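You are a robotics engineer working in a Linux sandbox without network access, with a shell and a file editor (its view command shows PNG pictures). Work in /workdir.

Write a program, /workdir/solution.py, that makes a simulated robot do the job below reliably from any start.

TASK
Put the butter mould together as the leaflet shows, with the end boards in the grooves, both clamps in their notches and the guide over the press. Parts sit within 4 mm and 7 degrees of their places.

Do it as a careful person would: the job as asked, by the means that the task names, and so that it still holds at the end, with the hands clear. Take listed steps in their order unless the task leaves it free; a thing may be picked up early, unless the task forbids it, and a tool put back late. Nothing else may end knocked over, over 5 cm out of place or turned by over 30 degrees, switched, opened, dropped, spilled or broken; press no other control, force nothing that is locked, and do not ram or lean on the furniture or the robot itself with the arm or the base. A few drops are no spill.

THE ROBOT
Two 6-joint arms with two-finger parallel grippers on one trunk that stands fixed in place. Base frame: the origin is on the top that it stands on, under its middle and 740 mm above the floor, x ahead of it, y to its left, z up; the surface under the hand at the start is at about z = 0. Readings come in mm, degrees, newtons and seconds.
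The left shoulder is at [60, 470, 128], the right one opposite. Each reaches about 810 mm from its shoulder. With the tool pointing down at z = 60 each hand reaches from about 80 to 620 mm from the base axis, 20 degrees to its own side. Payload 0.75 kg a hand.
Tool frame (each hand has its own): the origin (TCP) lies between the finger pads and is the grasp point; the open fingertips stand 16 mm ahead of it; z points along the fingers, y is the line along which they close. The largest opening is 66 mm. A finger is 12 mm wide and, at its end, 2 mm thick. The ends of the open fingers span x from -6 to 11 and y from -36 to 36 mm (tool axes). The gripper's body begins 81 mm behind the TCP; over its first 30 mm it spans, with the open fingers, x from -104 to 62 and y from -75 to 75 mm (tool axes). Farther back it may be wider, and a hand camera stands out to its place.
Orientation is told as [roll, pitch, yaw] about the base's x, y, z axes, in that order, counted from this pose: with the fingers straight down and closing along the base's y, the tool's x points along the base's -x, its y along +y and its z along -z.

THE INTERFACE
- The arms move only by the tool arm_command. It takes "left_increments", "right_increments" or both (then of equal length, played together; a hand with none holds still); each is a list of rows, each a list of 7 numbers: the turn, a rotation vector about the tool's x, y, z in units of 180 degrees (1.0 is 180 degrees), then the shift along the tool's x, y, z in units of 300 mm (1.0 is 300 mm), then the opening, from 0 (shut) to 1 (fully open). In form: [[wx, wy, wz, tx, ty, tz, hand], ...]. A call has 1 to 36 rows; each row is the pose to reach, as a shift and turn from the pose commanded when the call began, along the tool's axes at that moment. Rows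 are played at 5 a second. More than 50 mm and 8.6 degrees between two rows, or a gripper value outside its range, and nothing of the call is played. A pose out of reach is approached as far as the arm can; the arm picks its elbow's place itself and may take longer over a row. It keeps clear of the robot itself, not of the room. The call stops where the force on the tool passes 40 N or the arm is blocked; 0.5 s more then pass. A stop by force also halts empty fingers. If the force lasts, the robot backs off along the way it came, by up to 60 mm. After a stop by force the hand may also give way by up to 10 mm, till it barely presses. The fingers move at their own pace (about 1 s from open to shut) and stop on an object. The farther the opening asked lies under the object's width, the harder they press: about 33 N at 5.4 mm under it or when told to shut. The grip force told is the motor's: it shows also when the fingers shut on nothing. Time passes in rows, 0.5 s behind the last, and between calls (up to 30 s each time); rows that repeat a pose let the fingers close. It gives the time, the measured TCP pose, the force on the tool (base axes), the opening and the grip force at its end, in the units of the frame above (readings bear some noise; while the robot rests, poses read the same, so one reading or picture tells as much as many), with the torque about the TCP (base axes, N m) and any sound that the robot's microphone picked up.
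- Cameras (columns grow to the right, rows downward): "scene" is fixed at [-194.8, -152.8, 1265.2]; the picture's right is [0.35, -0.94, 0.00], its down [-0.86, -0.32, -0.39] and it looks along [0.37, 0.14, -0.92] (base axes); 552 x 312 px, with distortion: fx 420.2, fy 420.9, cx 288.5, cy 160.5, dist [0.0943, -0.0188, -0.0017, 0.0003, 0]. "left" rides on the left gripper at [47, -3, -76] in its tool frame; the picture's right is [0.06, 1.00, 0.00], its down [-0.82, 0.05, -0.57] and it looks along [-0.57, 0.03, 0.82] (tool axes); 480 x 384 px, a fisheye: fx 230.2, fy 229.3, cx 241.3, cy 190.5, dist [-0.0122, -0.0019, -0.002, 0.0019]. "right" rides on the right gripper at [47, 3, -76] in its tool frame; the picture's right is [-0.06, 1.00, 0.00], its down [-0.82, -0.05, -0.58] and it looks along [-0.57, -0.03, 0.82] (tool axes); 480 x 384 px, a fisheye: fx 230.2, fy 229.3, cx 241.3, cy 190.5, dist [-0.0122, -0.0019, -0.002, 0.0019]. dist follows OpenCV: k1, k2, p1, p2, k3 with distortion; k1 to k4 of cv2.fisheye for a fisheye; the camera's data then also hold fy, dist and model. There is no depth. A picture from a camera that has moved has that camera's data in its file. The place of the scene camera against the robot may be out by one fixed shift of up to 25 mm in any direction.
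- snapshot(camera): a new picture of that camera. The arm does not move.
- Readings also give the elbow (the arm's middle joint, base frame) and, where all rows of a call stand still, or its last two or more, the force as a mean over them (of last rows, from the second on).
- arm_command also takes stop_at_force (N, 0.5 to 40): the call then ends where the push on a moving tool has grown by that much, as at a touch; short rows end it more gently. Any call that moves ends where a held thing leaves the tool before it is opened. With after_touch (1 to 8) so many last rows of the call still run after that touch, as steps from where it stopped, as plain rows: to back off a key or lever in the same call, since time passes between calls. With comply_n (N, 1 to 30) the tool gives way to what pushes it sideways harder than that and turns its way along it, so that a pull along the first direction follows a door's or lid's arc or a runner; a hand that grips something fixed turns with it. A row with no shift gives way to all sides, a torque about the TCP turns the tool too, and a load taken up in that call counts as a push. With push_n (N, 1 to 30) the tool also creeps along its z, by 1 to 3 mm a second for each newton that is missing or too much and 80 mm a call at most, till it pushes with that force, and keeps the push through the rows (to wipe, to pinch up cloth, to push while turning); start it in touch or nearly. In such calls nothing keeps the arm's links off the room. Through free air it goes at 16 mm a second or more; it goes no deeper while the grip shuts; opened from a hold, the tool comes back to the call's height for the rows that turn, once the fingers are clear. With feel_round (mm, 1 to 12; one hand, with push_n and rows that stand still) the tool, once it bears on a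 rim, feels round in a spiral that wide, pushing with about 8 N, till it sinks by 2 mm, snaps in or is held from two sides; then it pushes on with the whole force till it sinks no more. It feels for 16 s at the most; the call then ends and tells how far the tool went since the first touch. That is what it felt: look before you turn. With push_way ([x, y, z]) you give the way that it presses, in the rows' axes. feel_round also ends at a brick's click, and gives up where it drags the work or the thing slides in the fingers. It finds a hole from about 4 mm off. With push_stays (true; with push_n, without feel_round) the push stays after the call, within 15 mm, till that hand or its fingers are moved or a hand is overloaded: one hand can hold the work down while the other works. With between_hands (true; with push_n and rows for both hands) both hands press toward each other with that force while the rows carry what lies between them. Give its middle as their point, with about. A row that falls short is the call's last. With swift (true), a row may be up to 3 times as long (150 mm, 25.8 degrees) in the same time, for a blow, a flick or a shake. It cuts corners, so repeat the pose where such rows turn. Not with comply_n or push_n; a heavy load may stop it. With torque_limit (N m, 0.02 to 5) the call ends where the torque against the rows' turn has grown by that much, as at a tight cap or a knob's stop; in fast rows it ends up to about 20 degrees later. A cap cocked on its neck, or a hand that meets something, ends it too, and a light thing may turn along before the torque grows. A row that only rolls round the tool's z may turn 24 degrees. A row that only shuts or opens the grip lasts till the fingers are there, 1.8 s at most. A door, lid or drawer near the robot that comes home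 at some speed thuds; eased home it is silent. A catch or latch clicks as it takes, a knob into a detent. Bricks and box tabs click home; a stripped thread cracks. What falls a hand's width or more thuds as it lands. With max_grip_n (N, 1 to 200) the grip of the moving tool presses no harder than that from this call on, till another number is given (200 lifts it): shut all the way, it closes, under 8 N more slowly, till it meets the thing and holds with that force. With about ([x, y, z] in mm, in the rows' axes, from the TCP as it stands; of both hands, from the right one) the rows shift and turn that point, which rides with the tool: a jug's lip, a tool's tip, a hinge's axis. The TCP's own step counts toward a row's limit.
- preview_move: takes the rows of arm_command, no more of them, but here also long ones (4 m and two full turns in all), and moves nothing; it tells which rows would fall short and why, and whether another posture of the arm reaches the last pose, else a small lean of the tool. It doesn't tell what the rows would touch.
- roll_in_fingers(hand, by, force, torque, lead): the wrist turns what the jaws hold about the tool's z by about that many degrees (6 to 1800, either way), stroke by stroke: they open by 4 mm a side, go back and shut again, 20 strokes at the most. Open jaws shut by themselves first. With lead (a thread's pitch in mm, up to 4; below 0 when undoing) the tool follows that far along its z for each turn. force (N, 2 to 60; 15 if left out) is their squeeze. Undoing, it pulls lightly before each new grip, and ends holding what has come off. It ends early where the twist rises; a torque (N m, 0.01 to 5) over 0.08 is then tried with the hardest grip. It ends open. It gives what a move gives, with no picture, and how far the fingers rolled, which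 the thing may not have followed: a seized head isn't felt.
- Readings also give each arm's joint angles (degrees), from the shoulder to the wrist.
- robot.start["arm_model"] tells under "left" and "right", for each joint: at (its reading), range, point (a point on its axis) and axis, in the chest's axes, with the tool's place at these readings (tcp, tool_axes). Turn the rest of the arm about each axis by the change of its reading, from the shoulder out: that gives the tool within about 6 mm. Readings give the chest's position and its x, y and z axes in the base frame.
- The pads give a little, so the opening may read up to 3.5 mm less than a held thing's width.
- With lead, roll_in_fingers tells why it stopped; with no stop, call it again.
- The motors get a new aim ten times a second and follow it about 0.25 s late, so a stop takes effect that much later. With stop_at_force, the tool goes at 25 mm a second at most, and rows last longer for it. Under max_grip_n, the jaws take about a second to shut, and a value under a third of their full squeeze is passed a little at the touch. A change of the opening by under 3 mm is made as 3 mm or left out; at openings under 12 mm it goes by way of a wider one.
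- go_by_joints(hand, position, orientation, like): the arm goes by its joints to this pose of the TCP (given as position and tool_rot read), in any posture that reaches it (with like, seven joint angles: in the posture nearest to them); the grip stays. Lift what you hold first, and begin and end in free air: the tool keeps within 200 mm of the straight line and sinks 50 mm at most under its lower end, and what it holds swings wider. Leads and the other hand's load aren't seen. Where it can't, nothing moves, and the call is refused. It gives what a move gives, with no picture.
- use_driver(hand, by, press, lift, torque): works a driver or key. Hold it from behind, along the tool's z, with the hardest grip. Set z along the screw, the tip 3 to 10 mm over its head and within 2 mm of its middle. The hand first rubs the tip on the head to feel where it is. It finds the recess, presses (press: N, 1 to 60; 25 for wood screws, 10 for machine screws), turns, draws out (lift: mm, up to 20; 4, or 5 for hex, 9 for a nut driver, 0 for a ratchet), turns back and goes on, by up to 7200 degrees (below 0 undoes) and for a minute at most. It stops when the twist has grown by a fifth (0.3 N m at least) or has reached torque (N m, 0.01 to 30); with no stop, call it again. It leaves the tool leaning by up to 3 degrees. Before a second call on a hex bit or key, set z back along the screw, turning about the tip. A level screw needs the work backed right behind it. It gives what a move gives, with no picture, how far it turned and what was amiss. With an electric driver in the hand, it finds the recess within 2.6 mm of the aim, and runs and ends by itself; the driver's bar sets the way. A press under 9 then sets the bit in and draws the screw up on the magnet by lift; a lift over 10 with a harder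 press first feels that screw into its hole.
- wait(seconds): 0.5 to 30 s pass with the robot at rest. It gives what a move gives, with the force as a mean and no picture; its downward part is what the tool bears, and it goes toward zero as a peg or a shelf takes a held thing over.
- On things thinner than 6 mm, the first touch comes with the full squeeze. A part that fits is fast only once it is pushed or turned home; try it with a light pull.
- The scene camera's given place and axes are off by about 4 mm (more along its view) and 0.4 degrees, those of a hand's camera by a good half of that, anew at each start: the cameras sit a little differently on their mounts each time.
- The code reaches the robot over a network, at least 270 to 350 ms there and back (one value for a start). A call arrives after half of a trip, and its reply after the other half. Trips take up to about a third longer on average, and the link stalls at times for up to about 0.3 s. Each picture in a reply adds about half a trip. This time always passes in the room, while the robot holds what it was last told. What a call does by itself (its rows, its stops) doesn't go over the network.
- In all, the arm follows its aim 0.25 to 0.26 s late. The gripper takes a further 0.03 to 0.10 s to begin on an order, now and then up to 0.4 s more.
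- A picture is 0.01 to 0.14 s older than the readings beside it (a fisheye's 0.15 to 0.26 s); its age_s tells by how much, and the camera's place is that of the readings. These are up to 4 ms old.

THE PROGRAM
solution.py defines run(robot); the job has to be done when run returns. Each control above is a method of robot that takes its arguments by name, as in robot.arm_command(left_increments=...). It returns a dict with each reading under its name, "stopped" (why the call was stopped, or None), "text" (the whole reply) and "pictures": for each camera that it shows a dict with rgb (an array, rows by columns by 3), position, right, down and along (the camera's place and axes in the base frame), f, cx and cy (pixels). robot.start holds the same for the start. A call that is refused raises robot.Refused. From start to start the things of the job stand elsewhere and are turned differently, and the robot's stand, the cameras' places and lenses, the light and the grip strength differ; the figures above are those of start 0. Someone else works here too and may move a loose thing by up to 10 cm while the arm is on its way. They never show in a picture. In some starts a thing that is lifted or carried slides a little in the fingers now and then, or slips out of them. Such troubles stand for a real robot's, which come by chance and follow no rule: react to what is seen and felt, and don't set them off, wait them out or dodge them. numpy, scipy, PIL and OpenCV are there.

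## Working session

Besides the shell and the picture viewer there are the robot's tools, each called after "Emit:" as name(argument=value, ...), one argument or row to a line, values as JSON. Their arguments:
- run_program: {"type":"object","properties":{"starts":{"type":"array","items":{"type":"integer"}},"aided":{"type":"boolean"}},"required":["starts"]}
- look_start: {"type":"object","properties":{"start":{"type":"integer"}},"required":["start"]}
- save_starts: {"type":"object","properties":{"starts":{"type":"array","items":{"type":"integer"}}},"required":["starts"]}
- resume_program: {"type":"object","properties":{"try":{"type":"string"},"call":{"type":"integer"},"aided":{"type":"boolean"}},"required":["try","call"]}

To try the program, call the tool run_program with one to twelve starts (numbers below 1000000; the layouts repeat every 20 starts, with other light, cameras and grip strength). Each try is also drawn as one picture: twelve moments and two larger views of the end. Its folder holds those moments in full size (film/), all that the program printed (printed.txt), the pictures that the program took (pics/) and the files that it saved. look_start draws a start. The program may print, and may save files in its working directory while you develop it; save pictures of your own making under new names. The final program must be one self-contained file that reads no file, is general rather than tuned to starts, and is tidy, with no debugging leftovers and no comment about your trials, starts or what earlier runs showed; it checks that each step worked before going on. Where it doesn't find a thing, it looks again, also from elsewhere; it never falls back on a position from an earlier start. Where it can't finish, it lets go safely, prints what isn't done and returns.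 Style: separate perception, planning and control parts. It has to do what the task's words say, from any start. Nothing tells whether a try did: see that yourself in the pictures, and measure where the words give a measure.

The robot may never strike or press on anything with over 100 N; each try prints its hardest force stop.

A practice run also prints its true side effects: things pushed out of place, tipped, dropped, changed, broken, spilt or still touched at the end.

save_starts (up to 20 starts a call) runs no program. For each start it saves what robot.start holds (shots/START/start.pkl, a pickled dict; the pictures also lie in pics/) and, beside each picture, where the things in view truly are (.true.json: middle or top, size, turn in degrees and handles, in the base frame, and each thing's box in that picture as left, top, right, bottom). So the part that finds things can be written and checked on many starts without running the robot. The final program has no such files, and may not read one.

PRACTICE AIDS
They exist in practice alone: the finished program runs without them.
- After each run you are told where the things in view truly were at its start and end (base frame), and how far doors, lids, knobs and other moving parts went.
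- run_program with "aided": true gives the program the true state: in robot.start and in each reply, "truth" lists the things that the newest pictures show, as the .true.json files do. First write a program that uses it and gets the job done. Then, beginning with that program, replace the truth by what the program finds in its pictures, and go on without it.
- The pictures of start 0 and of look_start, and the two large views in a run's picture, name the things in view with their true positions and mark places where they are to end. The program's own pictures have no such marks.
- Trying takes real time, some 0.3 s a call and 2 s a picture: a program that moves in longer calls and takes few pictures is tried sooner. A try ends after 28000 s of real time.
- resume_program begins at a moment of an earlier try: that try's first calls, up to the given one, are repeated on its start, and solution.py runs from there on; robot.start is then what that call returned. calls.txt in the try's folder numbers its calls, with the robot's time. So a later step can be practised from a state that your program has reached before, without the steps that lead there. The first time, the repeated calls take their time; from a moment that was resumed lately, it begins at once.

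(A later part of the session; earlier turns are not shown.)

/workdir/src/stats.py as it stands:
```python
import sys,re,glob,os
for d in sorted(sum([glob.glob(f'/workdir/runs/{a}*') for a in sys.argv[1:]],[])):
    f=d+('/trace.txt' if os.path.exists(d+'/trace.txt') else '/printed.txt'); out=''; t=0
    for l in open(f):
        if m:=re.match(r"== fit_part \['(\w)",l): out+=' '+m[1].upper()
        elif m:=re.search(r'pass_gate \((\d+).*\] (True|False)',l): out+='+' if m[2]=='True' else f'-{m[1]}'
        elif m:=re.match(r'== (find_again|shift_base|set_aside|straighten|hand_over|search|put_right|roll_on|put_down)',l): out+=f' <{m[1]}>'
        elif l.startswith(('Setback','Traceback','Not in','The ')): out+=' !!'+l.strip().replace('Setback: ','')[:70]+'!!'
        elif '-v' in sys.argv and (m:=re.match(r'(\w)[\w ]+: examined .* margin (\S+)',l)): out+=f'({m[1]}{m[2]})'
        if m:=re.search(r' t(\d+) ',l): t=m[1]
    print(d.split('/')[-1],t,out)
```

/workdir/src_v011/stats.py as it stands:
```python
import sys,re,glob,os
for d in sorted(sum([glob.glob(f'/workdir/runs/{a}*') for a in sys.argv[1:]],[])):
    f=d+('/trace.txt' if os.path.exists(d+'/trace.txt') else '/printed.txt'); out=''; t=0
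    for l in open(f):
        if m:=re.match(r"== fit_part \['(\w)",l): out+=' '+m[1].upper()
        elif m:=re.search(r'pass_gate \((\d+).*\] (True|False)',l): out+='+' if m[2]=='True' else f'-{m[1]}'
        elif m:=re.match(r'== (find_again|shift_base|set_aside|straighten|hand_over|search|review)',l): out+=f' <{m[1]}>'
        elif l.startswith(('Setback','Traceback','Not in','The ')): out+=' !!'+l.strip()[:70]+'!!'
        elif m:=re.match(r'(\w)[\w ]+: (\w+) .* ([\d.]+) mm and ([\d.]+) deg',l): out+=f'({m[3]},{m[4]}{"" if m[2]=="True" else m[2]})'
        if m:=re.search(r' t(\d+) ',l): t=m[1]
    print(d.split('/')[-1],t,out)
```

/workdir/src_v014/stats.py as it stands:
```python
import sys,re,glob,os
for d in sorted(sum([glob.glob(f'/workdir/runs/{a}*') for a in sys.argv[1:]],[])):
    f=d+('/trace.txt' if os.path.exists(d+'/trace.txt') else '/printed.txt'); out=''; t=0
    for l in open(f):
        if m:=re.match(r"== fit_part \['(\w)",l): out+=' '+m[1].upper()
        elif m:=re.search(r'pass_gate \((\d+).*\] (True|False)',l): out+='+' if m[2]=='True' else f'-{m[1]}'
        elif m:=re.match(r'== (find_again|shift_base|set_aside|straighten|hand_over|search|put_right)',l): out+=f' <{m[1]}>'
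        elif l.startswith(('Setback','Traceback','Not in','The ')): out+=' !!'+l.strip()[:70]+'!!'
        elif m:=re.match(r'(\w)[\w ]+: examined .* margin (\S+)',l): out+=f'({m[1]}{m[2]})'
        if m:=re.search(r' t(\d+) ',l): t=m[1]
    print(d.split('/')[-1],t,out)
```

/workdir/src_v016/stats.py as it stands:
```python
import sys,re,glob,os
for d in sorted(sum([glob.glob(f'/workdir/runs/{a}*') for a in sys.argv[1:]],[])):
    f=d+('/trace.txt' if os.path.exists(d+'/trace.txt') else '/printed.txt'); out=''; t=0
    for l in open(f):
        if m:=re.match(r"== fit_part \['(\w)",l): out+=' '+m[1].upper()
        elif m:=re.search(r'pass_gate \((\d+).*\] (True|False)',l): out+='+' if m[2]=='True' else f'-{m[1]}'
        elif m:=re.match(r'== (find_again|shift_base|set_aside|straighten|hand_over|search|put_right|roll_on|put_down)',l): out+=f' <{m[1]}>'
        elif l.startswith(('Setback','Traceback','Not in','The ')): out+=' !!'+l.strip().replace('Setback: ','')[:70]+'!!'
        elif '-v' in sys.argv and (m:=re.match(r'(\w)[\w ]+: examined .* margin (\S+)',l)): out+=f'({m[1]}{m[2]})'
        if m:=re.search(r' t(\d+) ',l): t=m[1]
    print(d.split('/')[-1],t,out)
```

Emit:
run_program(
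  starts=[70,71,72,73,74,55,76,77,78,59,60,41],
  aided=true,
)

```text
start 70: the program ran to its end; ended at 1674 s after 550 calls; force stops 0; side effects: none; picture: runs/018_start70/film.png
truly, at the start (base frame, mm): butter mould base middle [233.0, -15.0, 22.0], turned 22.0 degrees; long mould side middle [289.0, 154.0, 48.0], turned 178.0 degrees; mould end board middle [231.0, -179.0, 44.0], turned -92.0 degrees; mould clamp middle [304.0, -335.0, 7.0], turned -135.0 degrees; long mould side middle [292.0, 229.0, 48.0], turned -2.0 degrees; mould end board middle [229.0, -244.0, 44.0], turned -92.0 degrees; mould clamp middle [431.0, -304.0, 25.0], turned -144.0 degrees; butter press middle [455.0, 168.0, 61.0], turned -88.0 degrees; press guide middle [441.0, 56.0, 25.0], turned 78.0 degrees; butter mould board middle [338.0, -13.0, 12.0], turned -92.0 degrees; butter mould leaflet middle [650.0, 66.0, 133.0], turned -95.0 degrees; cake board middle [390.0, 138.0, -207.0], turned 0.0 degrees
truly, at the end (base frame, mm): butter mould base middle [270.0, -27.0, 23.0], turned 1.0 degrees; long mould side middle [269.0, 15.0, 63.0], turned -179.0 degrees; mould end board middle [210.0, -29.0, 68.0], turned 1.0 degrees; mould clamp middle [193.0, -28.0, 91.0], turned 0.0 degrees; long mould side middle [270.0, -69.0, 63.0], turned 1.0 degrees; mould end board middle [330.0, -27.0, 68.0], turned 1.0 degrees; mould clamp middle [346.0, -27.0, 91.0], turned 1.0 degrees; butter press middle [271.0, -28.0, 85.0], turned -179.0 degrees; press guide middle [299.0, -3.0, 94.0], turned 4.0 degrees
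Setback: the left arm was stopped: DROP side 2
Setback: the right arm was stopped: DROP end 2
Setback: the fingers have shut to 10 mm, not on the end 2
Setback: there is no way to take the end 2
Setback: the left arm was stopped: DROP guide
Setback: the guide can't be found
Setback: the guide can't be found
Setback: the guide can't be found
Setback: the guide can't be found
Not in place: guide

start 71: the program ran to its end; ended at 1601 s after 597 calls; force stops 0; side effects: none; picture: runs/018_start71/film.png
truly, at the start (base frame, mm): butter mould base middle [195.0, -73.0, 21.0], turned -10.0 degrees; long mould side middle [294.0, 157.0, 48.0], turned 179.0 degrees; mould end board middle [242.0, -177.0, 44.0], turned -91.0 degrees; mould clamp middle [229.0, 57.0, 25.0], turned -108.0 degrees; long mould side middle [296.0, 232.0, 48.0], turned -1.0 degrees; mould end board middle [241.0, -242.0, 44.0], turned -91.0 degrees; mould clamp middle [462.0, -150.0, 30.0], turned -179.0 degrees; butter press middle [440.0, 177.0, 61.0], turned -81.0 degrees; press guide middle [396.0, -2.0, 25.0], turned -30.0 degrees; butter mould board middle [346.0, -9.0, 12.0], turned -91.0 degrees; butter mould leaflet middle [660.0, -20.0, 133.0], turned -101.0 degrees
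truly, at the end (base frame, mm): butter mould base middle [267.0, -16.0, 22.0], turned 1.0 degrees; long mould side middle [266.0, 51.0, 49.0], turned -179.0 degrees; mould end board middle [206.0, -20.0, 67.0], turned 0.0 degrees; mould clamp middle [320.0, 78.0, 30.0], turned -87.0 degrees; long mould side middle [266.0, -66.0, 62.0], turned 1.0 degrees; mould end board middle [314.0, -198.0, 50.0], turned -2.0 degrees; mould clamp middle [462.0, -149.0, 30.0], turned -179.0 degrees; butter press middle [440.0, 177.0, 61.0], turned -81.0 degrees; press guide middle [398.0, -183.0, 25.0], turned -23.0 degrees
Setback: the left arm was stopped: DROP side 1
Setback: the right arm was stopped: DROP end 2
Setback: the part in the seat end +x didn't sit right
Setback: the part in the seat end +x didn't sit right
Setback: the end 2 doesn't go in
Setback: the clamp 1 can't be found
Setback: the clamp 1 can't be found
Setback: the clamp 1 can't be found
Setback: the clamp 1 can't be found
Not in place: end +x, clamp -x, clamp +x, press, guide

start 72: the program ran to its end; ended at 1106 s after 404 calls; force stops 0; side effects: none; picture: runs/018_start72/film.png
truly, at the start (base frame, mm): butter mould base middle [236.0, -74.0, 23.0], turned -78.0 degrees; long mould side middle [279.0, 111.0, 48.0], turned -178.0 degrees; mould end board middle [246.0, -226.0, 44.0], turned -88.0 degrees; mould clamp middle [365.0, -294.0, 25.0], turned 177.0 degrees; long mould side middle [277.0, 186.0, 48.0], turned 2.0 degrees; mould end board middle [248.0, -291.0, 44.0], turned -88.0 degrees; mould clamp middle [406.0, -288.0, 25.0], turned -177.0 degrees; butter press middle [427.0, 125.0, 61.0], turned 80.0 degrees; press guide middle [423.0, -23.0, 25.0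], turned -107.0 degrees; butter mould board middle [340.0, -52.0, 12.0], turned -88.0 degrees; butter mould leaflet middle [652.0, -35.0, 133.0], turned -81.0 degrees
truly, at the end (base frame, mm): butter mould base middle [240.0, -50.0, 23.0], turned -90.0 degrees; long mould side middle [197.0, -49.0, 63.0], turned -90.0 degrees; mould end board middle [241.0, -191.0, 23.0], turned 92.0 degrees; mould clamp middle [365.0, -295.0, 25.0], turned 177.0 degrees; long mould side middle [281.0, -49.0, 63.0], turned 90.0 degrees; mould end board middle [240.0, -109.0, 68.0], turned 90.0 degrees; mould clamp middle [407.0, -288.0, 25.0], turned -177.0 degrees; butter press middle [427.0, 125.0, 61.0], turned 80.0 degrees; press guide middle [423.0, -23.0, 25.0], turned -107.0 degrees
Setback: the left arm was stopped: DROP side 1
Setback: the side 1 doesn't go in
Setback: the right arm was stopped: DROP end 1
Setback: the fingers have shut to 21 mm, not on the end 1
Setback: there is no way to take the end 1
Setback: the fingers can't get at the end 1
Setback: the fingers can't get at the end 1
Setback: the fingers can't get at the end 1
Setback: the fingers can't get at the end 1
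Not in place: end +x, clamp -x, clamp +x, press, guide

start 73: the program ran to its end; ended at 722 s after 222 calls; force stops 0; side effects: none; picture: runs/018_start73/film.png
truly, at the start (base frame, mm): butter mould base middle [170.0, 52.0, 23.0], turned -92.0 degrees; long mould side middle [185.0, 216.0, 48.0], turned 178.0 degrees; mould end board middle [130.0, -117.0, 44.0], turned -92.0 degrees; mould clamp middle [214.0, -320.0, 19.0], turned 66.0 degrees; long mould side middle [187.0, 291.0, 48.0], turned -2.0 degrees; mould end board middle [128.0, -182.0, 44.0], turned -92.0 degrees; mould clamp middle [333.0, -218.0, 25.0], turned -36.0 degrees; butter press middle [350.0, 232.0, 61.0], turned -88.0 degrees; press guide middle [366.0, 40.0, 25.0], turned 1.0 degrees; butter mould board middle [235.0, 50.0, 12.0], turned -92.0 degrees; butter mould leaflet middle [523.0, -33.0, 133.0], turned -88.0 degrees
truly, at the end (base frame, mm): butter mould base middle [198.0, 36.0, 23.0], turned -51.0 degrees; long mould side middle [159.0, 4.0, 63.0], turned -51.0 degrees; mould end board middle [219.0, 9.0, 49.0], turned -141.0 degrees; mould clamp middle [214.0, -320.0, 19.0], turned 66.0 degrees; long mould side middle [238.0, 68.0, 63.0], turned 129.0 degrees; mould end board middle [128.0, -182.0, 44.0], turned -92.0 degrees; mould clamp middle [333.0, -218.0, 25.0], turned -36.0 degrees; butter press middle [347.0, 235.0, 61.0], turned -85.0 degrees; press guide middle [366.0, 40.0, 25.0], turned 1.0 degrees
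Setback: the left arm was stopped: DROP side 1
Setback: the right arm was stopped: DROP end 1
Setback: the base can't be found
Setback: the base can't be found
Setback: the base can't be found
Setback: the base can't be found
Not in place: end -x, end +x, clamp -x, clamp +x, press, guide

start 74: the program ran to its end; ended at 1922 s after 701 calls; force stops 0; side effects: none; picture: runs/018_start74/film.png
truly, at the start (base frame, mm): butter mould base middle [196.0, 13.0, 21.0], turned 90.0 degrees; long mould side middle [286.0, 144.0, 48.0], turned -180.0 degrees; mould end board middle [242.0, -191.0, 44.0], turned -90.0 degrees; mould clamp middle [368.0, -282.0, 25.0], turned 121.0 degrees; long mould side middle [286.0, 219.0, 48.0], turned 0.0 degrees; mould end board middle [242.0, -256.0, 44.0], turned -90.0 degrees; mould clamp middle [467.0, -305.0, 25.0], turned -170.0 degrees; butter press middle [451.0, 164.0, 61.0], turned -86.0 degrees; press guide middle [394.0, -1.0, 25.0], turned -173.0 degrees; butter mould board middle [341.0, -21.0, 12.0], turned -90.0 degrees; butter mould leaflet middle [621.0, -100.0, 133.0], turned -91.0 degrees
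truly, at the end (base frame, mm): butter mould base middle [242.0, -27.0, 23.0], turned 90.0 degrees; long mould side middle [200.0, -27.0, 63.0], turned -90.0 degrees; mould end board middle [242.0, -88.0, 68.0], turned -91.0 degrees; mould clamp middle [241.0, 50.0, 91.0], turned 90.0 degrees; long mould side middle [284.0, -28.0, 63.0], turned 90.0 degrees; mould end board middle [241.0, 33.0, 68.0], turned -90.0 degrees; mould clamp middle [242.0, -105.0, 91.0], turned 90.0 degrees; butter press middle [242.0, -27.0, 85.0], turned 89.0 degrees; press guide middle [402.0, 0.0, 25.0], turned -178.0 degrees; butter mould board middle [341.0, -21.0, 12.0], turned -90.0 degrees; butter mould leaflet middle [621.0, -100.0, 133.0], turned -91.0 degrees; cake board middle [390.0, 138.0, -207.0], turned 0.0 degrees
Setback: the left arm was stopped: DROP side 1
Setback: the side 1 can't be found
Setback: the right arm was stopped: DROP end 2
Setback: the end 2 doesn't go in
Setback: the left arm was stopped: DROP press
Setback: the press can't be seen well enough
Traceback (most recent call last):
  File "solution.py", line 2548, in run
    L.job = Job(L); L.job.run()
                    ~~~~~~~~~^^
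  File "solution.py", line 2274, in run
    self.assemble()
    ~~~~~~~~~~~~~^^
  File "solution.py", line 2294, in assemble
    self.fit_part(kind_of(self.missing()[0]))
    ~~~~~~~~~~~~~^^^^^^^^^^^^^^^^^^^^^^^^^^^^
  File "solution.py", line 2511, in g
    r = f(self, *a, **k)
  File "solution.py", line 2391, in fit_part
    hands.lift(name, plan)
    ~~~~~~~~~~^^^^^^^^^^^^
  File "solution.py", line 2041, in lift
    self.take(name, plan.lifting)
    ~~~~~~~~~^^^^^^^^^^^^^^^^^^^^
  File "solution.py", line 2511, in g
    r = f(self, *a, **k)
  File "solution.py", line 2004, in take
    self.reach(arm, self.above(name, grasp))
    ~~~~~~~~~~^^^^^^^^^^^^^^^^^^^^^^^^^^^^^^
  File "solution.py", line 2010, in reach
    arm.move(goal, 6.0)
    ~~~~~~~~^^^^^^^^^^^
  File "solution.py", line 1442, in move
    self.follow(path, touching)
    ~~~~~~~~~~~^^^^^^^^^^^^^^^^
  File "solution.py", line 2490, in tfollow
    follow(self, path, touching); t = twist_between(self.mount.tool(path[-1]), self.tool); r = L.log[-1][2]
    ~~~~~~^^^^^^^^^^^^^^^^^^^^^^
  File "solution.py", line 1428, in follow
    self._play(poses + 2 * poses[-1:])
    ~~~~~~~~~~^^^^^^^^^^^^^^^^^^^^^^^^
  File "solution.py", line 1407, in _play
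    reply = self.robot.arm_command(**{self.side + "_increments": np.array(rows).tolist()})
  File "solution.py", line 2536, in arm_command
    if len(s.log) > 700: raise SystemError("too long")
                         ^^^^^^^^^^^^^^^^^^^^^^^^^^^^^
SystemError: too long

start 55: the program ran to its end; ended at 579 s after 189 calls; force stops 0; side effects: none; picture: runs/018_start55/film.png
truly, at the start (base frame, mm): butter mould base middle [227.0, 9.0, 22.0], turned 7.0 degrees; long mould side middle [290.0, 160.0, 48.0], turned 180.0 degrees; mould end board middle [245.0, -175.0, 44.0], turned -90.0 degrees; mould clamp middle [309.0, -315.0, 19.0], turned 78.0 degrees; long mould side middle [290.0, 235.0, 48.0], turned 0.0 degrees; mould end board middle [245.0, -240.0, 44.0], turned -90.0 degrees; mould clamp middle [159.0, -178.0, 19.0], turned 162.0 degrees; butter press middle [437.0, 276.0, 60.0], turned 88.0 degrees; press guide middle [452.0, -39.0, 25.0], turned 16.0 degrees; butter mould board middle [345.0, -5.0, 12.0], turned -90.0 degrees; butter mould leaflet middle [639.0, 28.0, 133.0], turned -86.0 degrees
truly, at the end (base frame, mm): butter mould base middle [276.0, 7.0, 23.0], turned 7.0 degrees; long mould side middle [271.0, 50.0, 63.0], turned -173.0 degrees; mould end board middle [274.0, -116.0, 22.0], turned -66.0 degrees; mould clamp middle [309.0, -315.0, 19.0], turned 78.0 degrees; long mould side middle [281.0, -34.0, 63.0], turned 7.0 degrees; mould end board middle [217.0, 1.0, 68.0], turned 7.0 degrees; mould clamp middle [375.0, -254.0, 30.0], turned 90.0 degrees; butter press middle [437.0, 277.0, 59.0], turned 88.0 degrees; press guide middle [452.0, -39.0, 25.0], turned 16.0 degrees
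Setback: the left arm was stopped: DROP side 1
Setback: the right arm was stopped: DROP end 1
Setback: the fingers can't get at the end 1
Setback: the fingers can't get at the end 1
Setback: the fingers can't get at the end 1
Setback: the fingers can't get at the end 1
Not in place: end +x, clamp -x, clamp +x, press, guide

start 76: the program ran to its end; ended at 1062 s after 427 calls; force stops 0; side effects: none; picture: runs/018_start76/film.png
truly, at the start (base frame, mm): butter mould base middle [244.0, 50.0, 23.0], turned 58.0 degrees; long mould side middle [282.0, 207.0, 48.0], turned 178.0 degrees; mould end board middle [228.0, -127.0, 44.0], turned -92.0 degrees; mould clamp middle [339.0, -244.0, 25.0], turned -143.0 degrees; long mould side middle [285.0, 282.0, 48.0], turned -2.0 degrees; mould end board middle [226.0, -192.0, 44.0], turned -92.0 degrees; mould clamp middle [223.0, -262.0, 14.0], turned 61.0 degrees; butter press middle [473.0, 329.0, 58.0], turned -157.0 degrees; press guide middle [408.0, 93.0, 25.0], turned 177.0 degrees; butter mould board middle [333.0, 40.0, 12.0], turned -92.0 degrees; butter mould leaflet middle [663.0, -6.0, 133.0], turned -100.0 degrees
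truly, at the end (base frame, mm): butter mould base middle [279.0, 2.0, 23.0], turned 19.0 degrees; long mould side middle [265.0, 42.0, 63.0], turned -162.0 degrees; mould end board middle [221.0, -17.0, 68.0], turned -161.0 degrees; mould clamp middle [351.0, 26.0, 91.0], turned 18.0 degrees; long mould side middle [292.0, -38.0, 63.0], turned 19.0 degrees; mould end board middle [336.0, 21.0, 68.0], turned -161.0 degrees; mould clamp middle [206.0, -23.0, 91.0], turned -161.0 degrees; butter press middle [279.0, 2.0, 85.0], turned -162.0 degrees; press guide middle [278.0, 3.0, 102.0], turned -161.0 degrees
Setback: the left arm was stopped: DROP side 1
Setback: the right arm was stopped: DROP end 1
Setback: the left arm was stopped: DROP guide
The mould is put together.

start 77: the program ran to its end; ended at 703 s after 240 calls; force stops 2, the hardest at 45 N; side effects: none; picture: runs/018_start77/film.png
truly, at the start (base frame, mm): butter mould base middle [278.0, -41.0, 23.0], turned -91.0 degrees; long mould side middle [292.0, 123.0, 48.0], turned 179.0 degrees; mould end board middle [239.0, -211.0, 44.0], turned -91.0 degrees; mould clamp middle [363.0, -244.0, 30.0], turned 2.0 degrees; long mould side middle [294.0, 198.0, 48.0], turned -1.0 degrees; mould end board middle [237.0, -276.0, 44.0], turned -91.0 degrees; mould clamp middle [203.0, -248.0, 25.0], turned -94.0 degrees; butter press middle [298.0, 292.0, 50.0], turned -124.0 degrees; press guide middle [438.0, -92.0, 25.0], turned 31.0 degrees; butter mould board middle [343.0, -43.0, 12.0], turned -91.0 degrees; butter mould leaflet middle [653.0, 26.0, 133.0], turned -83.0 degrees
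truly, at the end (base frame, mm): butter mould base middle [278.0, -41.0, 23.0], turned -92.0 degrees; long mould side middle [236.0, -39.0, 63.0], turned -91.0 degrees; mould end board middle [276.0, -101.0, 68.0], turned -92.0 degrees; mould clamp middle [363.0, -244.0, 30.0], turned 2.0 degrees; long mould side middle [320.0, -43.0, 63.0], turned 88.0 degrees; mould end board middle [185.0, -309.0, 17.0], turned 65.0 degrees; mould clamp middle [428.0, -234.0, 30.0], turned -2.0 degrees; butter press middle [298.0, 292.0, 50.0], turned -124.0 degrees; press guide middle [438.0, -92.0, 25.0], turned 31.0 degrees
Setback: the left arm was stopped: DROP side 2
Setback: the right arm was stopped: DROP end 2
Setback: the right arm was stopped: stopped in row 8 (right hand): the force on the tool passed its limit at 45 N (the readings are from after the stop); the commanded pose is now the measured one
Setback: the right arm was stopped: stopped in row 8 (right hand): the force on the tool passed its limit at 41 N (the readings are from after the stop); the commanded pose is now the measured one
Setback: the fingers can't get at the end 2
Setback: the fingers can't get at the end 2
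Setback: the fingers can't get at the end 2
Setback: the fingers can't get at the end 2
Not in place: end +x, clamp -x, clamp +x, press, guide

start 78: the program ran to its end; ended at 1993 s after 701 calls; force stops 1, the hardest at 40 N; side effects: none; picture: runs/018_start78/film.png
truly, at the start (base frame, mm): butter mould base middle [207.0, 116.0, 22.0], turned -172.0 degrees; long mould side middle [284.0, 250.0, 48.0], turned 175.0 degrees; mould end board middle [211.0, -80.0, 44.0], turned -95.0 degrees; mould clamp middle [306.0, -309.0, 19.0], turned 70.0 degrees; long mould side middle [290.0, 325.0, 48.0], turned -5.0 degrees; mould end board middle [205.0, -144.0, 44.0], turned -95.0 degrees; mould clamp middle [401.0, -176.0, 25.0], turned -21.0 degrees; butter press middle [450.0, 256.0, 61.0], turned -91.0 degrees; press guide middle [410.0, 74.0, 25.0], turned -9.0 degrees; butter mould board middle [325.0, 81.0, 12.0], turned -95.0 degrees; butter mould leaflet middle [626.0, -53.0, 133.0], turned -90.0 degrees
truly, at the end (base frame, mm): butter mould base middle [245.0, 37.0, 22.0], turned 178.0 degrees; long mould side middle [246.0, 87.0, 62.0], turned 178.0 degrees; mould end board middle [384.0, 187.0, 44.0], turned -4.0 degrees; mould clamp middle [425.0, 204.0, 30.0], turned -4.0 degrees; long mould side middle [209.0, 263.0, 48.0], turned 86.0 degrees; mould end board middle [415.0, 303.0, 44.0], turned 85.0 degrees; mould clamp middle [283.0, 176.0, 30.0], turned 85.0 degrees; butter press middle [253.0, 39.0, 84.0], turned -2.0 degrees; press guide middle [423.0, 43.0, 25.0], turned 167.0 degrees; butter mould board middle [325.0, 81.0, 12.0], turned -95.0 degrees; butter mould leaflet middle [626.0, -53.0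, 133.0], turned -90.0 degrees
measured one
Setback: the part in the seat side +y didn't sit right
Setback: the base can't be found
Setback: the base can't be found
Setback: the base can't be found
Traceback (most recent call last):
  File "solution.py", line 2548, in run
    L.job = Job(L); L.job.run()
                    ~~~~~~~~~^^
  File "solution.py", line 2274, in run
    self.assemble()
    ~~~~~~~~~~~~~^^
  File "solution.py", line 2290, in assemble
    self.review(self.eyes.seated)
    ~~~~~~~~~~~^^^^^^^^^^^^^^^^^^
  File "solution.py", line 2418, in review
    for camera in self.views_of_mould(arm):
                  ~~~~~~~~~~~~~~~~~~~^^^^^
  File "solution.py", line 2413, in views_of_mould
    hands.find_again("base")
    ~~~~~~~~~~~~~~~~^^^^^^^^
  File "solution.py", line 2511, in g
    r = f(self, *a, **k)
  File "solution.py", line 1951, in find_again
    for camera, around in self.views_of_table(belief[name].middle if name in belief.bodies else eyes.stood.get(name)):
                          ~~~~~~~~~~~~~~~~~~~^^^^^^^^^^^^^^^^^^^^^^^^^^^^^^^^^^^^^^^^^^^^^^^^^^^^^^^^^^^^^^^^^^^^^^^^
  File "solution.py", line 1945, in views_of_table
    if self.inspect(spot, 290.0) is not None:
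       ~~~~~~~~~~~~^^^^^^^^^^^^^
  File "solution.py", line 1926, in inspect
    self.go(arm, tool)
    ~~~~~~~^^^^^^^^^^^
  File "solution.py", line 1894, in go
    self.cross(arm, goal)
    ~~~~~~~~~~^^^^^^^^^^^
  File "solution.py", line 1905, in cross
    arm.travel(goal, 0.0 if near else min(max(tops + [115.0]), 215.0) + below + 22, 30.0 if name else 42.0)
    ~~~~~~~~~~^^^^^^^^^^^^^^^^^^^^^^^^^^^^^^^^^^^^^^^^^^^^^^^^^^^^^^^^^^^^^^^^^^^^^^^^^^^^^^^^^^^^^^^^^^^^^
  File "solution.py", line 1466, in travel
    self.follow(list(np.array([np.interp(way, length, column) for column in corners.T]).T))
    ~~~~~~~~~~~^^^^^^^^^^^^^^^^^^^^^^^^^^^^^^^^^^^^^^^^^^^^^^^^^^^^^^^^^^^^^^^^^^^^^^^^^^^^
  File "solution.py", line 2490, in tfollow
    follow(self, path, touching); t = twist_between(self.mount.tool(path[-1]), self.tool); r = L.log[-1][2]
    ~~~~~~^^^^^^^^^^^^^^^^^^^^^^
  File "solution.py", line 1428, in follow
    self._play(poses + 2 * poses[-1:])
    ~~~~~~~~~~^^^^^^^^^^^^^^^^^^^^^^^^
  File "solution.py", line 1407, in _play
    reply = self.robot.arm_command(**{self.side + "_increments": np.array(rows).tolist()})
  File "solution.py", line 2536, in arm_command
    if len(s.log) > 700: raise SystemError("too long")
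                         ^^^^^^^^^^^^^^^^^^^^^^^^^^^^^
SystemError: too long

start 59: the program ran to its end; ended at 1033 s after 403 calls; force stops 0; side effects: none; picture: runs/018_start59/film.png
truly, at the start (base frame, mm): butter mould base middle [199.0, -1.0, 22.0], turned -51.0 degrees; long mould side middle [290.0, 160.0, 48.0], turned 180.0 degrees; mould end board middle [245.0, -175.0, 44.0], turned -90.0 degrees; mould clamp middle [492.0, -219.0, 30.0], turned 170.0 degrees; long mould side middle [290.0, 235.0, 48.0], turned 0.0 degrees; mould end board middle [245.0, -240.0, 44.0], turned -90.0 degrees; mould clamp middle [151.0, -237.0, 19.0], turned -22.0 degrees; butter press middle [455.0, 180.0, 61.0], turned -86.0 degrees; press guide middle [429.0, -105.0, 25.0], turned -104.0 degrees; butter mould board middle [345.0, -5.0, 12.0], turned -90.0 degrees; butter mould leaflet middle [658.0, 36.0, 133.0], turned -87.0 degrees
truly, at the end (base frame, mm): butter mould base middle [256.0, -17.0, 23.0], turned -81.0 degrees; long mould side middle [297.0, -11.0, 63.0], turned 99.0 degrees; mould end board middle [264.0, -77.0, 68.0], turned -81.0 degrees; mould clamp middle [243.0, 59.0, 91.0], turned 99.0 degrees; long mould side middle [214.0, -24.0, 63.0], turned -81.0 degrees; mould end board middle [245.0, 42.0, 68.0], turned 99.0 degrees; mould clamp middle [268.0, -94.0, 91.0], turned -81.0 degrees; butter press middle [256.0, -18.0, 85.0], turned -80.0 degrees; press guide middle [256.0, -18.0, 102.0], turned -81.0 degrees
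Setback: the left arm was stopped: DROP side 2
Setback: the right arm was stopped: DROP end 2
Setback: the left arm was stopped: DROP press
The mould is put together.

start 60: the program ran to its end; ended at 1016 s after 414 calls; force stops 0; side effects: none; picture: runs/018_start60/film.png
truly, at the start (base frame, mm): butter mould base middle [219.0, -3.0, 22.0], turned -10.0 degrees; long mould side middle [264.0, 174.0, 48.0], turned -180.0 degrees; mould end board middle [221.0, -162.0, 44.0], turned -90.0 degrees; mould clamp middle [263.0, -311.0, 19.0], turned -115.0 degrees; long mould side middle [263.0, 249.0, 48.0], turned 0.0 degrees; mould end board middle [221.0, -227.0, 44.0], turned -90.0 degrees; mould clamp middle [362.0, -294.0, 25.0], turned 21.0 degrees; butter press middle [400.0, 242.0, 61.0], turned -89.0 degrees; press guide middle [433.0, 92.0, 25.0], turned 180.0 degrees; butter mould board middle [320.0, 9.0, 12.0], turned -90.0 degrees; butter mould leaflet middle [650.0, -80.0, 133.0], turned -94.0 degrees
truly, at the end (base frame, mm): butter mould base middle [244.0, 2.0, 22.0], turned -1.0 degrees; long mould side middle [243.0, 44.0, 62.0], turned 179.0 degrees; mould end board middle [182.0, 2.0, 66.0], turned -1.0 degrees; mould clamp middle [166.0, 3.0, 89.0], turned -1.0 degrees; long mould side middle [242.0, -41.0, 62.0], turned -1.0 degrees; mould end board middle [303.0, 0.0, 67.0], turned 179.0 degrees; mould clamp middle [319.0, 0.0, 91.0], turned -1.0 degrees; butter press middle [241.0, 1.0, 84.0], turned -1.0 degrees; press guide middle [242.0, 1.0, 112.0], turned -1.0 degrees
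Setback: the left arm was stopped: DROP side 1
Setback: the part in the seat side +y didn't sit right
Setback: the right arm was stopped: DROP end 2
Setback: the left arm was stopped: DROP guide
The mould is put together.

start 41: the program ran to its end; ended at 1154 s after 449 calls; force stops 0; side effects: none; picture: runs/018_start41/film.png
truly, at the start (base frame, mm): butter mould base middle [249.0, 5.0, 23.0], turned -86.0 degrees; long mould side middle [249.0, 170.0, 48.0], turned -176.0 degrees; mould end board middle [225.0, -167.0, 44.0], turned -86.0 degrees; mould clamp middle [330.0, -293.0, 19.0], turned -86.0 degrees; long mould side middle [244.0, 245.0, 48.0], turned 4.0 degrees; mould end board middle [229.0, -232.0, 44.0], turned -86.0 degrees; mould clamp middle [423.0, -231.0, 25.0], turned 12.0 degrees; butter press middle [285.0, 337.0, 55.0], turned 76.0 degrees; press guide middle [410.0, -43.0, 25.0], turned -105.0 degrees; butter mould board middle [314.0, 9.0, 12.0], turned -86.0 degrees; butter mould leaflet middle [631.0, -93.0, 133.0], turned -91.0 degrees
truly, at the end (base frame, mm): butter mould base middle [246.0, -10.0, 23.0], turned -77.0 degrees; long mould side middle [288.0, -1.0, 63.0], turned 103.0 degrees; mould end board middle [232.0, 48.0, 68.0], turned -77.0 degrees; mould clamp middle [264.0, -86.0, 91.0], turned -77.0 degrees; long mould side middle [205.0, -20.0, 63.0], turned -77.0 degrees; mould end board middle [260.0, -70.0, 68.0], turned -77.0 degrees; mould clamp middle [229.0, 65.0, 91.0], turned 103.0 degrees; butter press middle [247.0, -11.0, 85.0], turned 103.0 degrees; press guide middle [246.0, -10.0, 102.0], turned -77.0 degrees
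Setback: the left arm was stopped: DROP side 1
Setback: the right arm was stopped: DROP end 1
Setback: the right arm was stopped: DROP clamp 2
The mould is put together.
```

```bash
cd /workdir; ls; ls src runs | head -120; wc -l src/p*.py; cat build.sh
```

```text
build.sh
old
pics
runs
shots
solution.py
src
src_v010
src_v011
src_v014
src_v016
start0
view
runs:
009_start1
009_start15
009_start4
010_start21
010_start30
010_start31
010_start35
010_start36
010_start39
011_start41
011_start43
011_start55
011_start59
012_start60
012_start62
012_start65
012_start66
012_start67
012_start68
013_start62
013_start65
013_start66
013_start69
014_start70
014_start71
014_start72
014_start73
014_start74
014_start76
014_start77
014_start78
015_start21
015_start22
015_start25
015_start27
016_start70
016_start71
016_start74
016_start76
017_start4
017_start41
017_start43
017_start60
017_start62
017_start65
017_start66
017_start67
017_start68
017_start69
018_start41
018_start55
018_start59
018_start60
018_start70
018_start71
018_start72
018_start73
018_start74
018_start76
018_start77
018_start78

src:
an4.py
bundle.py
dev.py
ed.py
explore2.py
explore3.py
explore_lib.py
fingerfit.py
fit0.py
joints.py
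kin0.py
kinfit.py
ortho.py
p0_head.py
p1_geom.py
p2_parts.py
p3_fit.py
p4_belief.py
p5_eyes.py
p6_arm.py
p7_plan.py
p8_hands.py
p9_job.py
plot.py
replay.py
shapes0.py
slips.py
stats.py
t1.py
t_cand.py
t_cand2.py
t_cl.py
t_exam.py
t_fall.py
t_find.py
t_first.py
t_fric.py
t_hist.py
t_last.py
t_mat.py
t_plan.py
t_plan2.py
t_plan3.py
t_sc.py
t_told.py
t_tone.py
t_zoom.py
viewer.py
wrap.py
x_drop.py
    17 src/p0_head.py
   229 src/p1_geom.py
   176 src/p2_parts.py
   330 src/p3_fit.py
   169 src/p4_belief.py
   441 src/p5_eyes.py
   118 src/p6_arm.py
   380 src/p7_plan.py
   393 src/p8_hands.py
   199 src/p9_job.py
    14 src/plot.py
  2466 total
#!/bin/bash
cd /workdir; cat src/p[0-9]_*.py > solution.py; [ "$1" = final ] || cat src/wrap.py >> solution.py
[ "$1" = drop ] && { cat src/x_drop.py >> solution.py; echo "_SEED = ${2:-0}" >> solution.py; }
python3 -c "import ast;ast.parse(open('solution.py').read())"; wc -l solution.py
```

```bash
cd /workdir; export OMP_NUM_THREADS=1; python3 src/stats.py 018 2>&1 | head -150
```

```text
018_start41 1145  <shift_base> S !!the left arm was stopped: DROP side 1!! S <hand_over>+ S+ E !!the right arm was stopped: DROP end 1!! E+ E <roll_on> <hand_over>+ C++ C !!the right arm was stopped: DROP clamp 2!! C <hand_over>++ P+ G++ !!The mould is put together.!!
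018_start55 560  <shift_base> S !!the left arm was stopped: DROP side 1!! S+ S+ E !!the right arm was stopped: DROP end 1!! E+ E <set_aside> <put_down> !!the fingers can't get at the end 1!! E !!the fingers can't get at the end 1!! E !!the fingers can't get at the end 1!! E !!the fingers can't get at the end 1!! !!Not in place: end +x, clamp -x, clamp +x, press, guide!!
018_start59 1025  <shift_base> S+ S !!the left arm was stopped: DROP side 2!! S+ E+ E !!the right arm was stopped: DROP end 2!! E <hand_over>+ C++ C++ P !!the left arm was stopped: DROP press!! P+ G++ !!The mould is put together.!!
018_start60 1005  <shift_base> S !!the left arm was stopped: DROP side 1!! S+ S+ <put_right> !!the part in the seat side +y didn't sit right!! S+ E+ E !!the right arm was stopped: DROP end 2!! E+ C++ C++ P+ G <find_again> !!the left arm was stopped: DROP guide!! G++ !!The mould is put together.!!
018_start70 1660  <find_again> <find_again> <shift_base> S+ S !!the left arm was stopped: DROP side 2!! S+-9+ E+ E !!the right arm was stopped: DROP end 2!! E <find_again> <roll_on> !!the fingers have shut to 10 mm, not on the end 2!! E !!there is no way to take the end 2!! <find_again> E <roll_on> <hand_over>+ C <hand_over>++ C++ P+ G !!the left arm was stopped: DROP guide!! G <find_again> !!the guide can't be found!! G <find_again> !!the guide can't be found!! <find_again> !!the guide can't be found!! <find_again> !!the guide can't be found!! !!Not in place: guide!!
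018_start71 1593  <set_aside> <put_down> <set_aside> <put_down> <shift_base> S !!the left arm was stopped: DROP side 1!! S+ S+ E+ E !!the right arm was stopped: DROP end 2!! E+ <put_right> !!the part in the seat end +x didn't sit right!! E++ <put_right> !!the part in the seat end +x didn't sit right!! E++++++++ !!the end 2 doesn't go in!! <put_down> <find_again> !!the clamp 1 can't be found!! <find_again> !!the clamp 1 can't be found!! <find_again> !!the clamp 1 can't be found!! <find_again> !!the clamp 1 can't be found!! !!Not in place: end +x, clamp -x, clamp +x, press, guide!!
018_start72 1087  <shift_base> S !!the left arm was stopped: DROP side 1!! S <hand_over>-9-9-9-9-9-9-9-9 !!the side 1 doesn't go in!! <put_down> S+ S+ E !!the right arm was stopped: DROP end 1!! E <roll_on> !!the fingers have shut to 21 mm, not on the end 1!! E !!there is no way to take the end 1!! E+ E !!the fingers can't get at the end 1!! E !!the fingers can't get at the end 1!! E !!the fingers can't get at the end 1!! E !!the fingers can't get at the end 1!! !!Not in place: end +x, clamp -x, clamp +x, press, guide!!
018_start73 714  <shift_base> S !!the left arm was stopped: DROP side 1!! S <hand_over>+ S+ E !!the right arm was stopped: DROP end 1!! <find_again> !!the base can't be found!! <find_again> !!the base can't be found!! <find_again> !!the base can't be found!! <find_again> !!the base can't be found!! !!Not in place: end -x, end +x, clamp -x, clamp +x, press, guide!!
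018_start74 1922  <find_again> <find_again> <shift_base> S !!the left arm was stopped: DROP side 1!! <find_again> !!the side 1 can't be found!! <find_again> S+ S+ E-65+ E !!the right arm was stopped: DROP end 2!! E <find_again>+++++++-65 !!the end 2 doesn't go in!! <put_down> E <hand_over>+ C++ C <hand_over>++ P !!the left arm was stopped: DROP press!! P !!the press can't be seen well enough!! P <hand_over>+ G !!Traceback (most recent call last):!!
018_start76 1054  <shift_base> S !!the left arm was stopped: DROP side 1!! S+ S+ E !!the right arm was stopped: DROP end 1!! E <roll_on> <hand_over>-65+ E+ C <hand_over>++ C++ P+ G !!the left arm was stopped: DROP guide!! G++ !!The mould is put together.!!
018_start77 695  S+ S !!the left arm was stopped: DROP side 2!! S <hand_over>+ E+ E !!the right arm was stopped: DROP end 2!! E <find_again> <roll_on> !!the right arm was stopped: stopped in row 8 (right hand): the force on!! E <set_aside> <put_down> <roll_on> !!the right arm was stopped: stopped in row 8 (right hand): the force on!! E !!the fingers can't get at the end 2!! E !!the fingers can't get at the end 2!! E !!the fingers can't get at the end 2!! E !!the fingers can't get at the end 2!! !!Not in place: end +x, clamp -x, clamp +x, press, guide!!
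018_start78 1992  <shift_base> S+ S !!the left arm was stopped: DROP side 2!! S+ E !!the right arm was stopped: DROP end 1!! E <roll_on> !!the fingers have shut to 0 mm, not on the end 1!! E <roll_on> <hand_over>+ E-65+ C++ C++ P+ G !!the left arm was stopped: DROP guide!! <put_right> <set_aside> !!the press is no longer under the hand!! <put_right> <set_aside> <put_down> <set_aside> <put_down> <set_aside> <put_down> <set_aside> <put_down> <set_aside> !!the right arm was stopped: stopped in row 4 (right hand): the force on!! <find_again> <put_right> !!the part in the seat side +y didn't sit right!! S-9+ S <find_again> !!the base can't be found!! <put_down> <find_again> !!the base can't be found!! <find_again> !!the base can't be found!! <find_again> !!Traceback (most recent call last):!!
```

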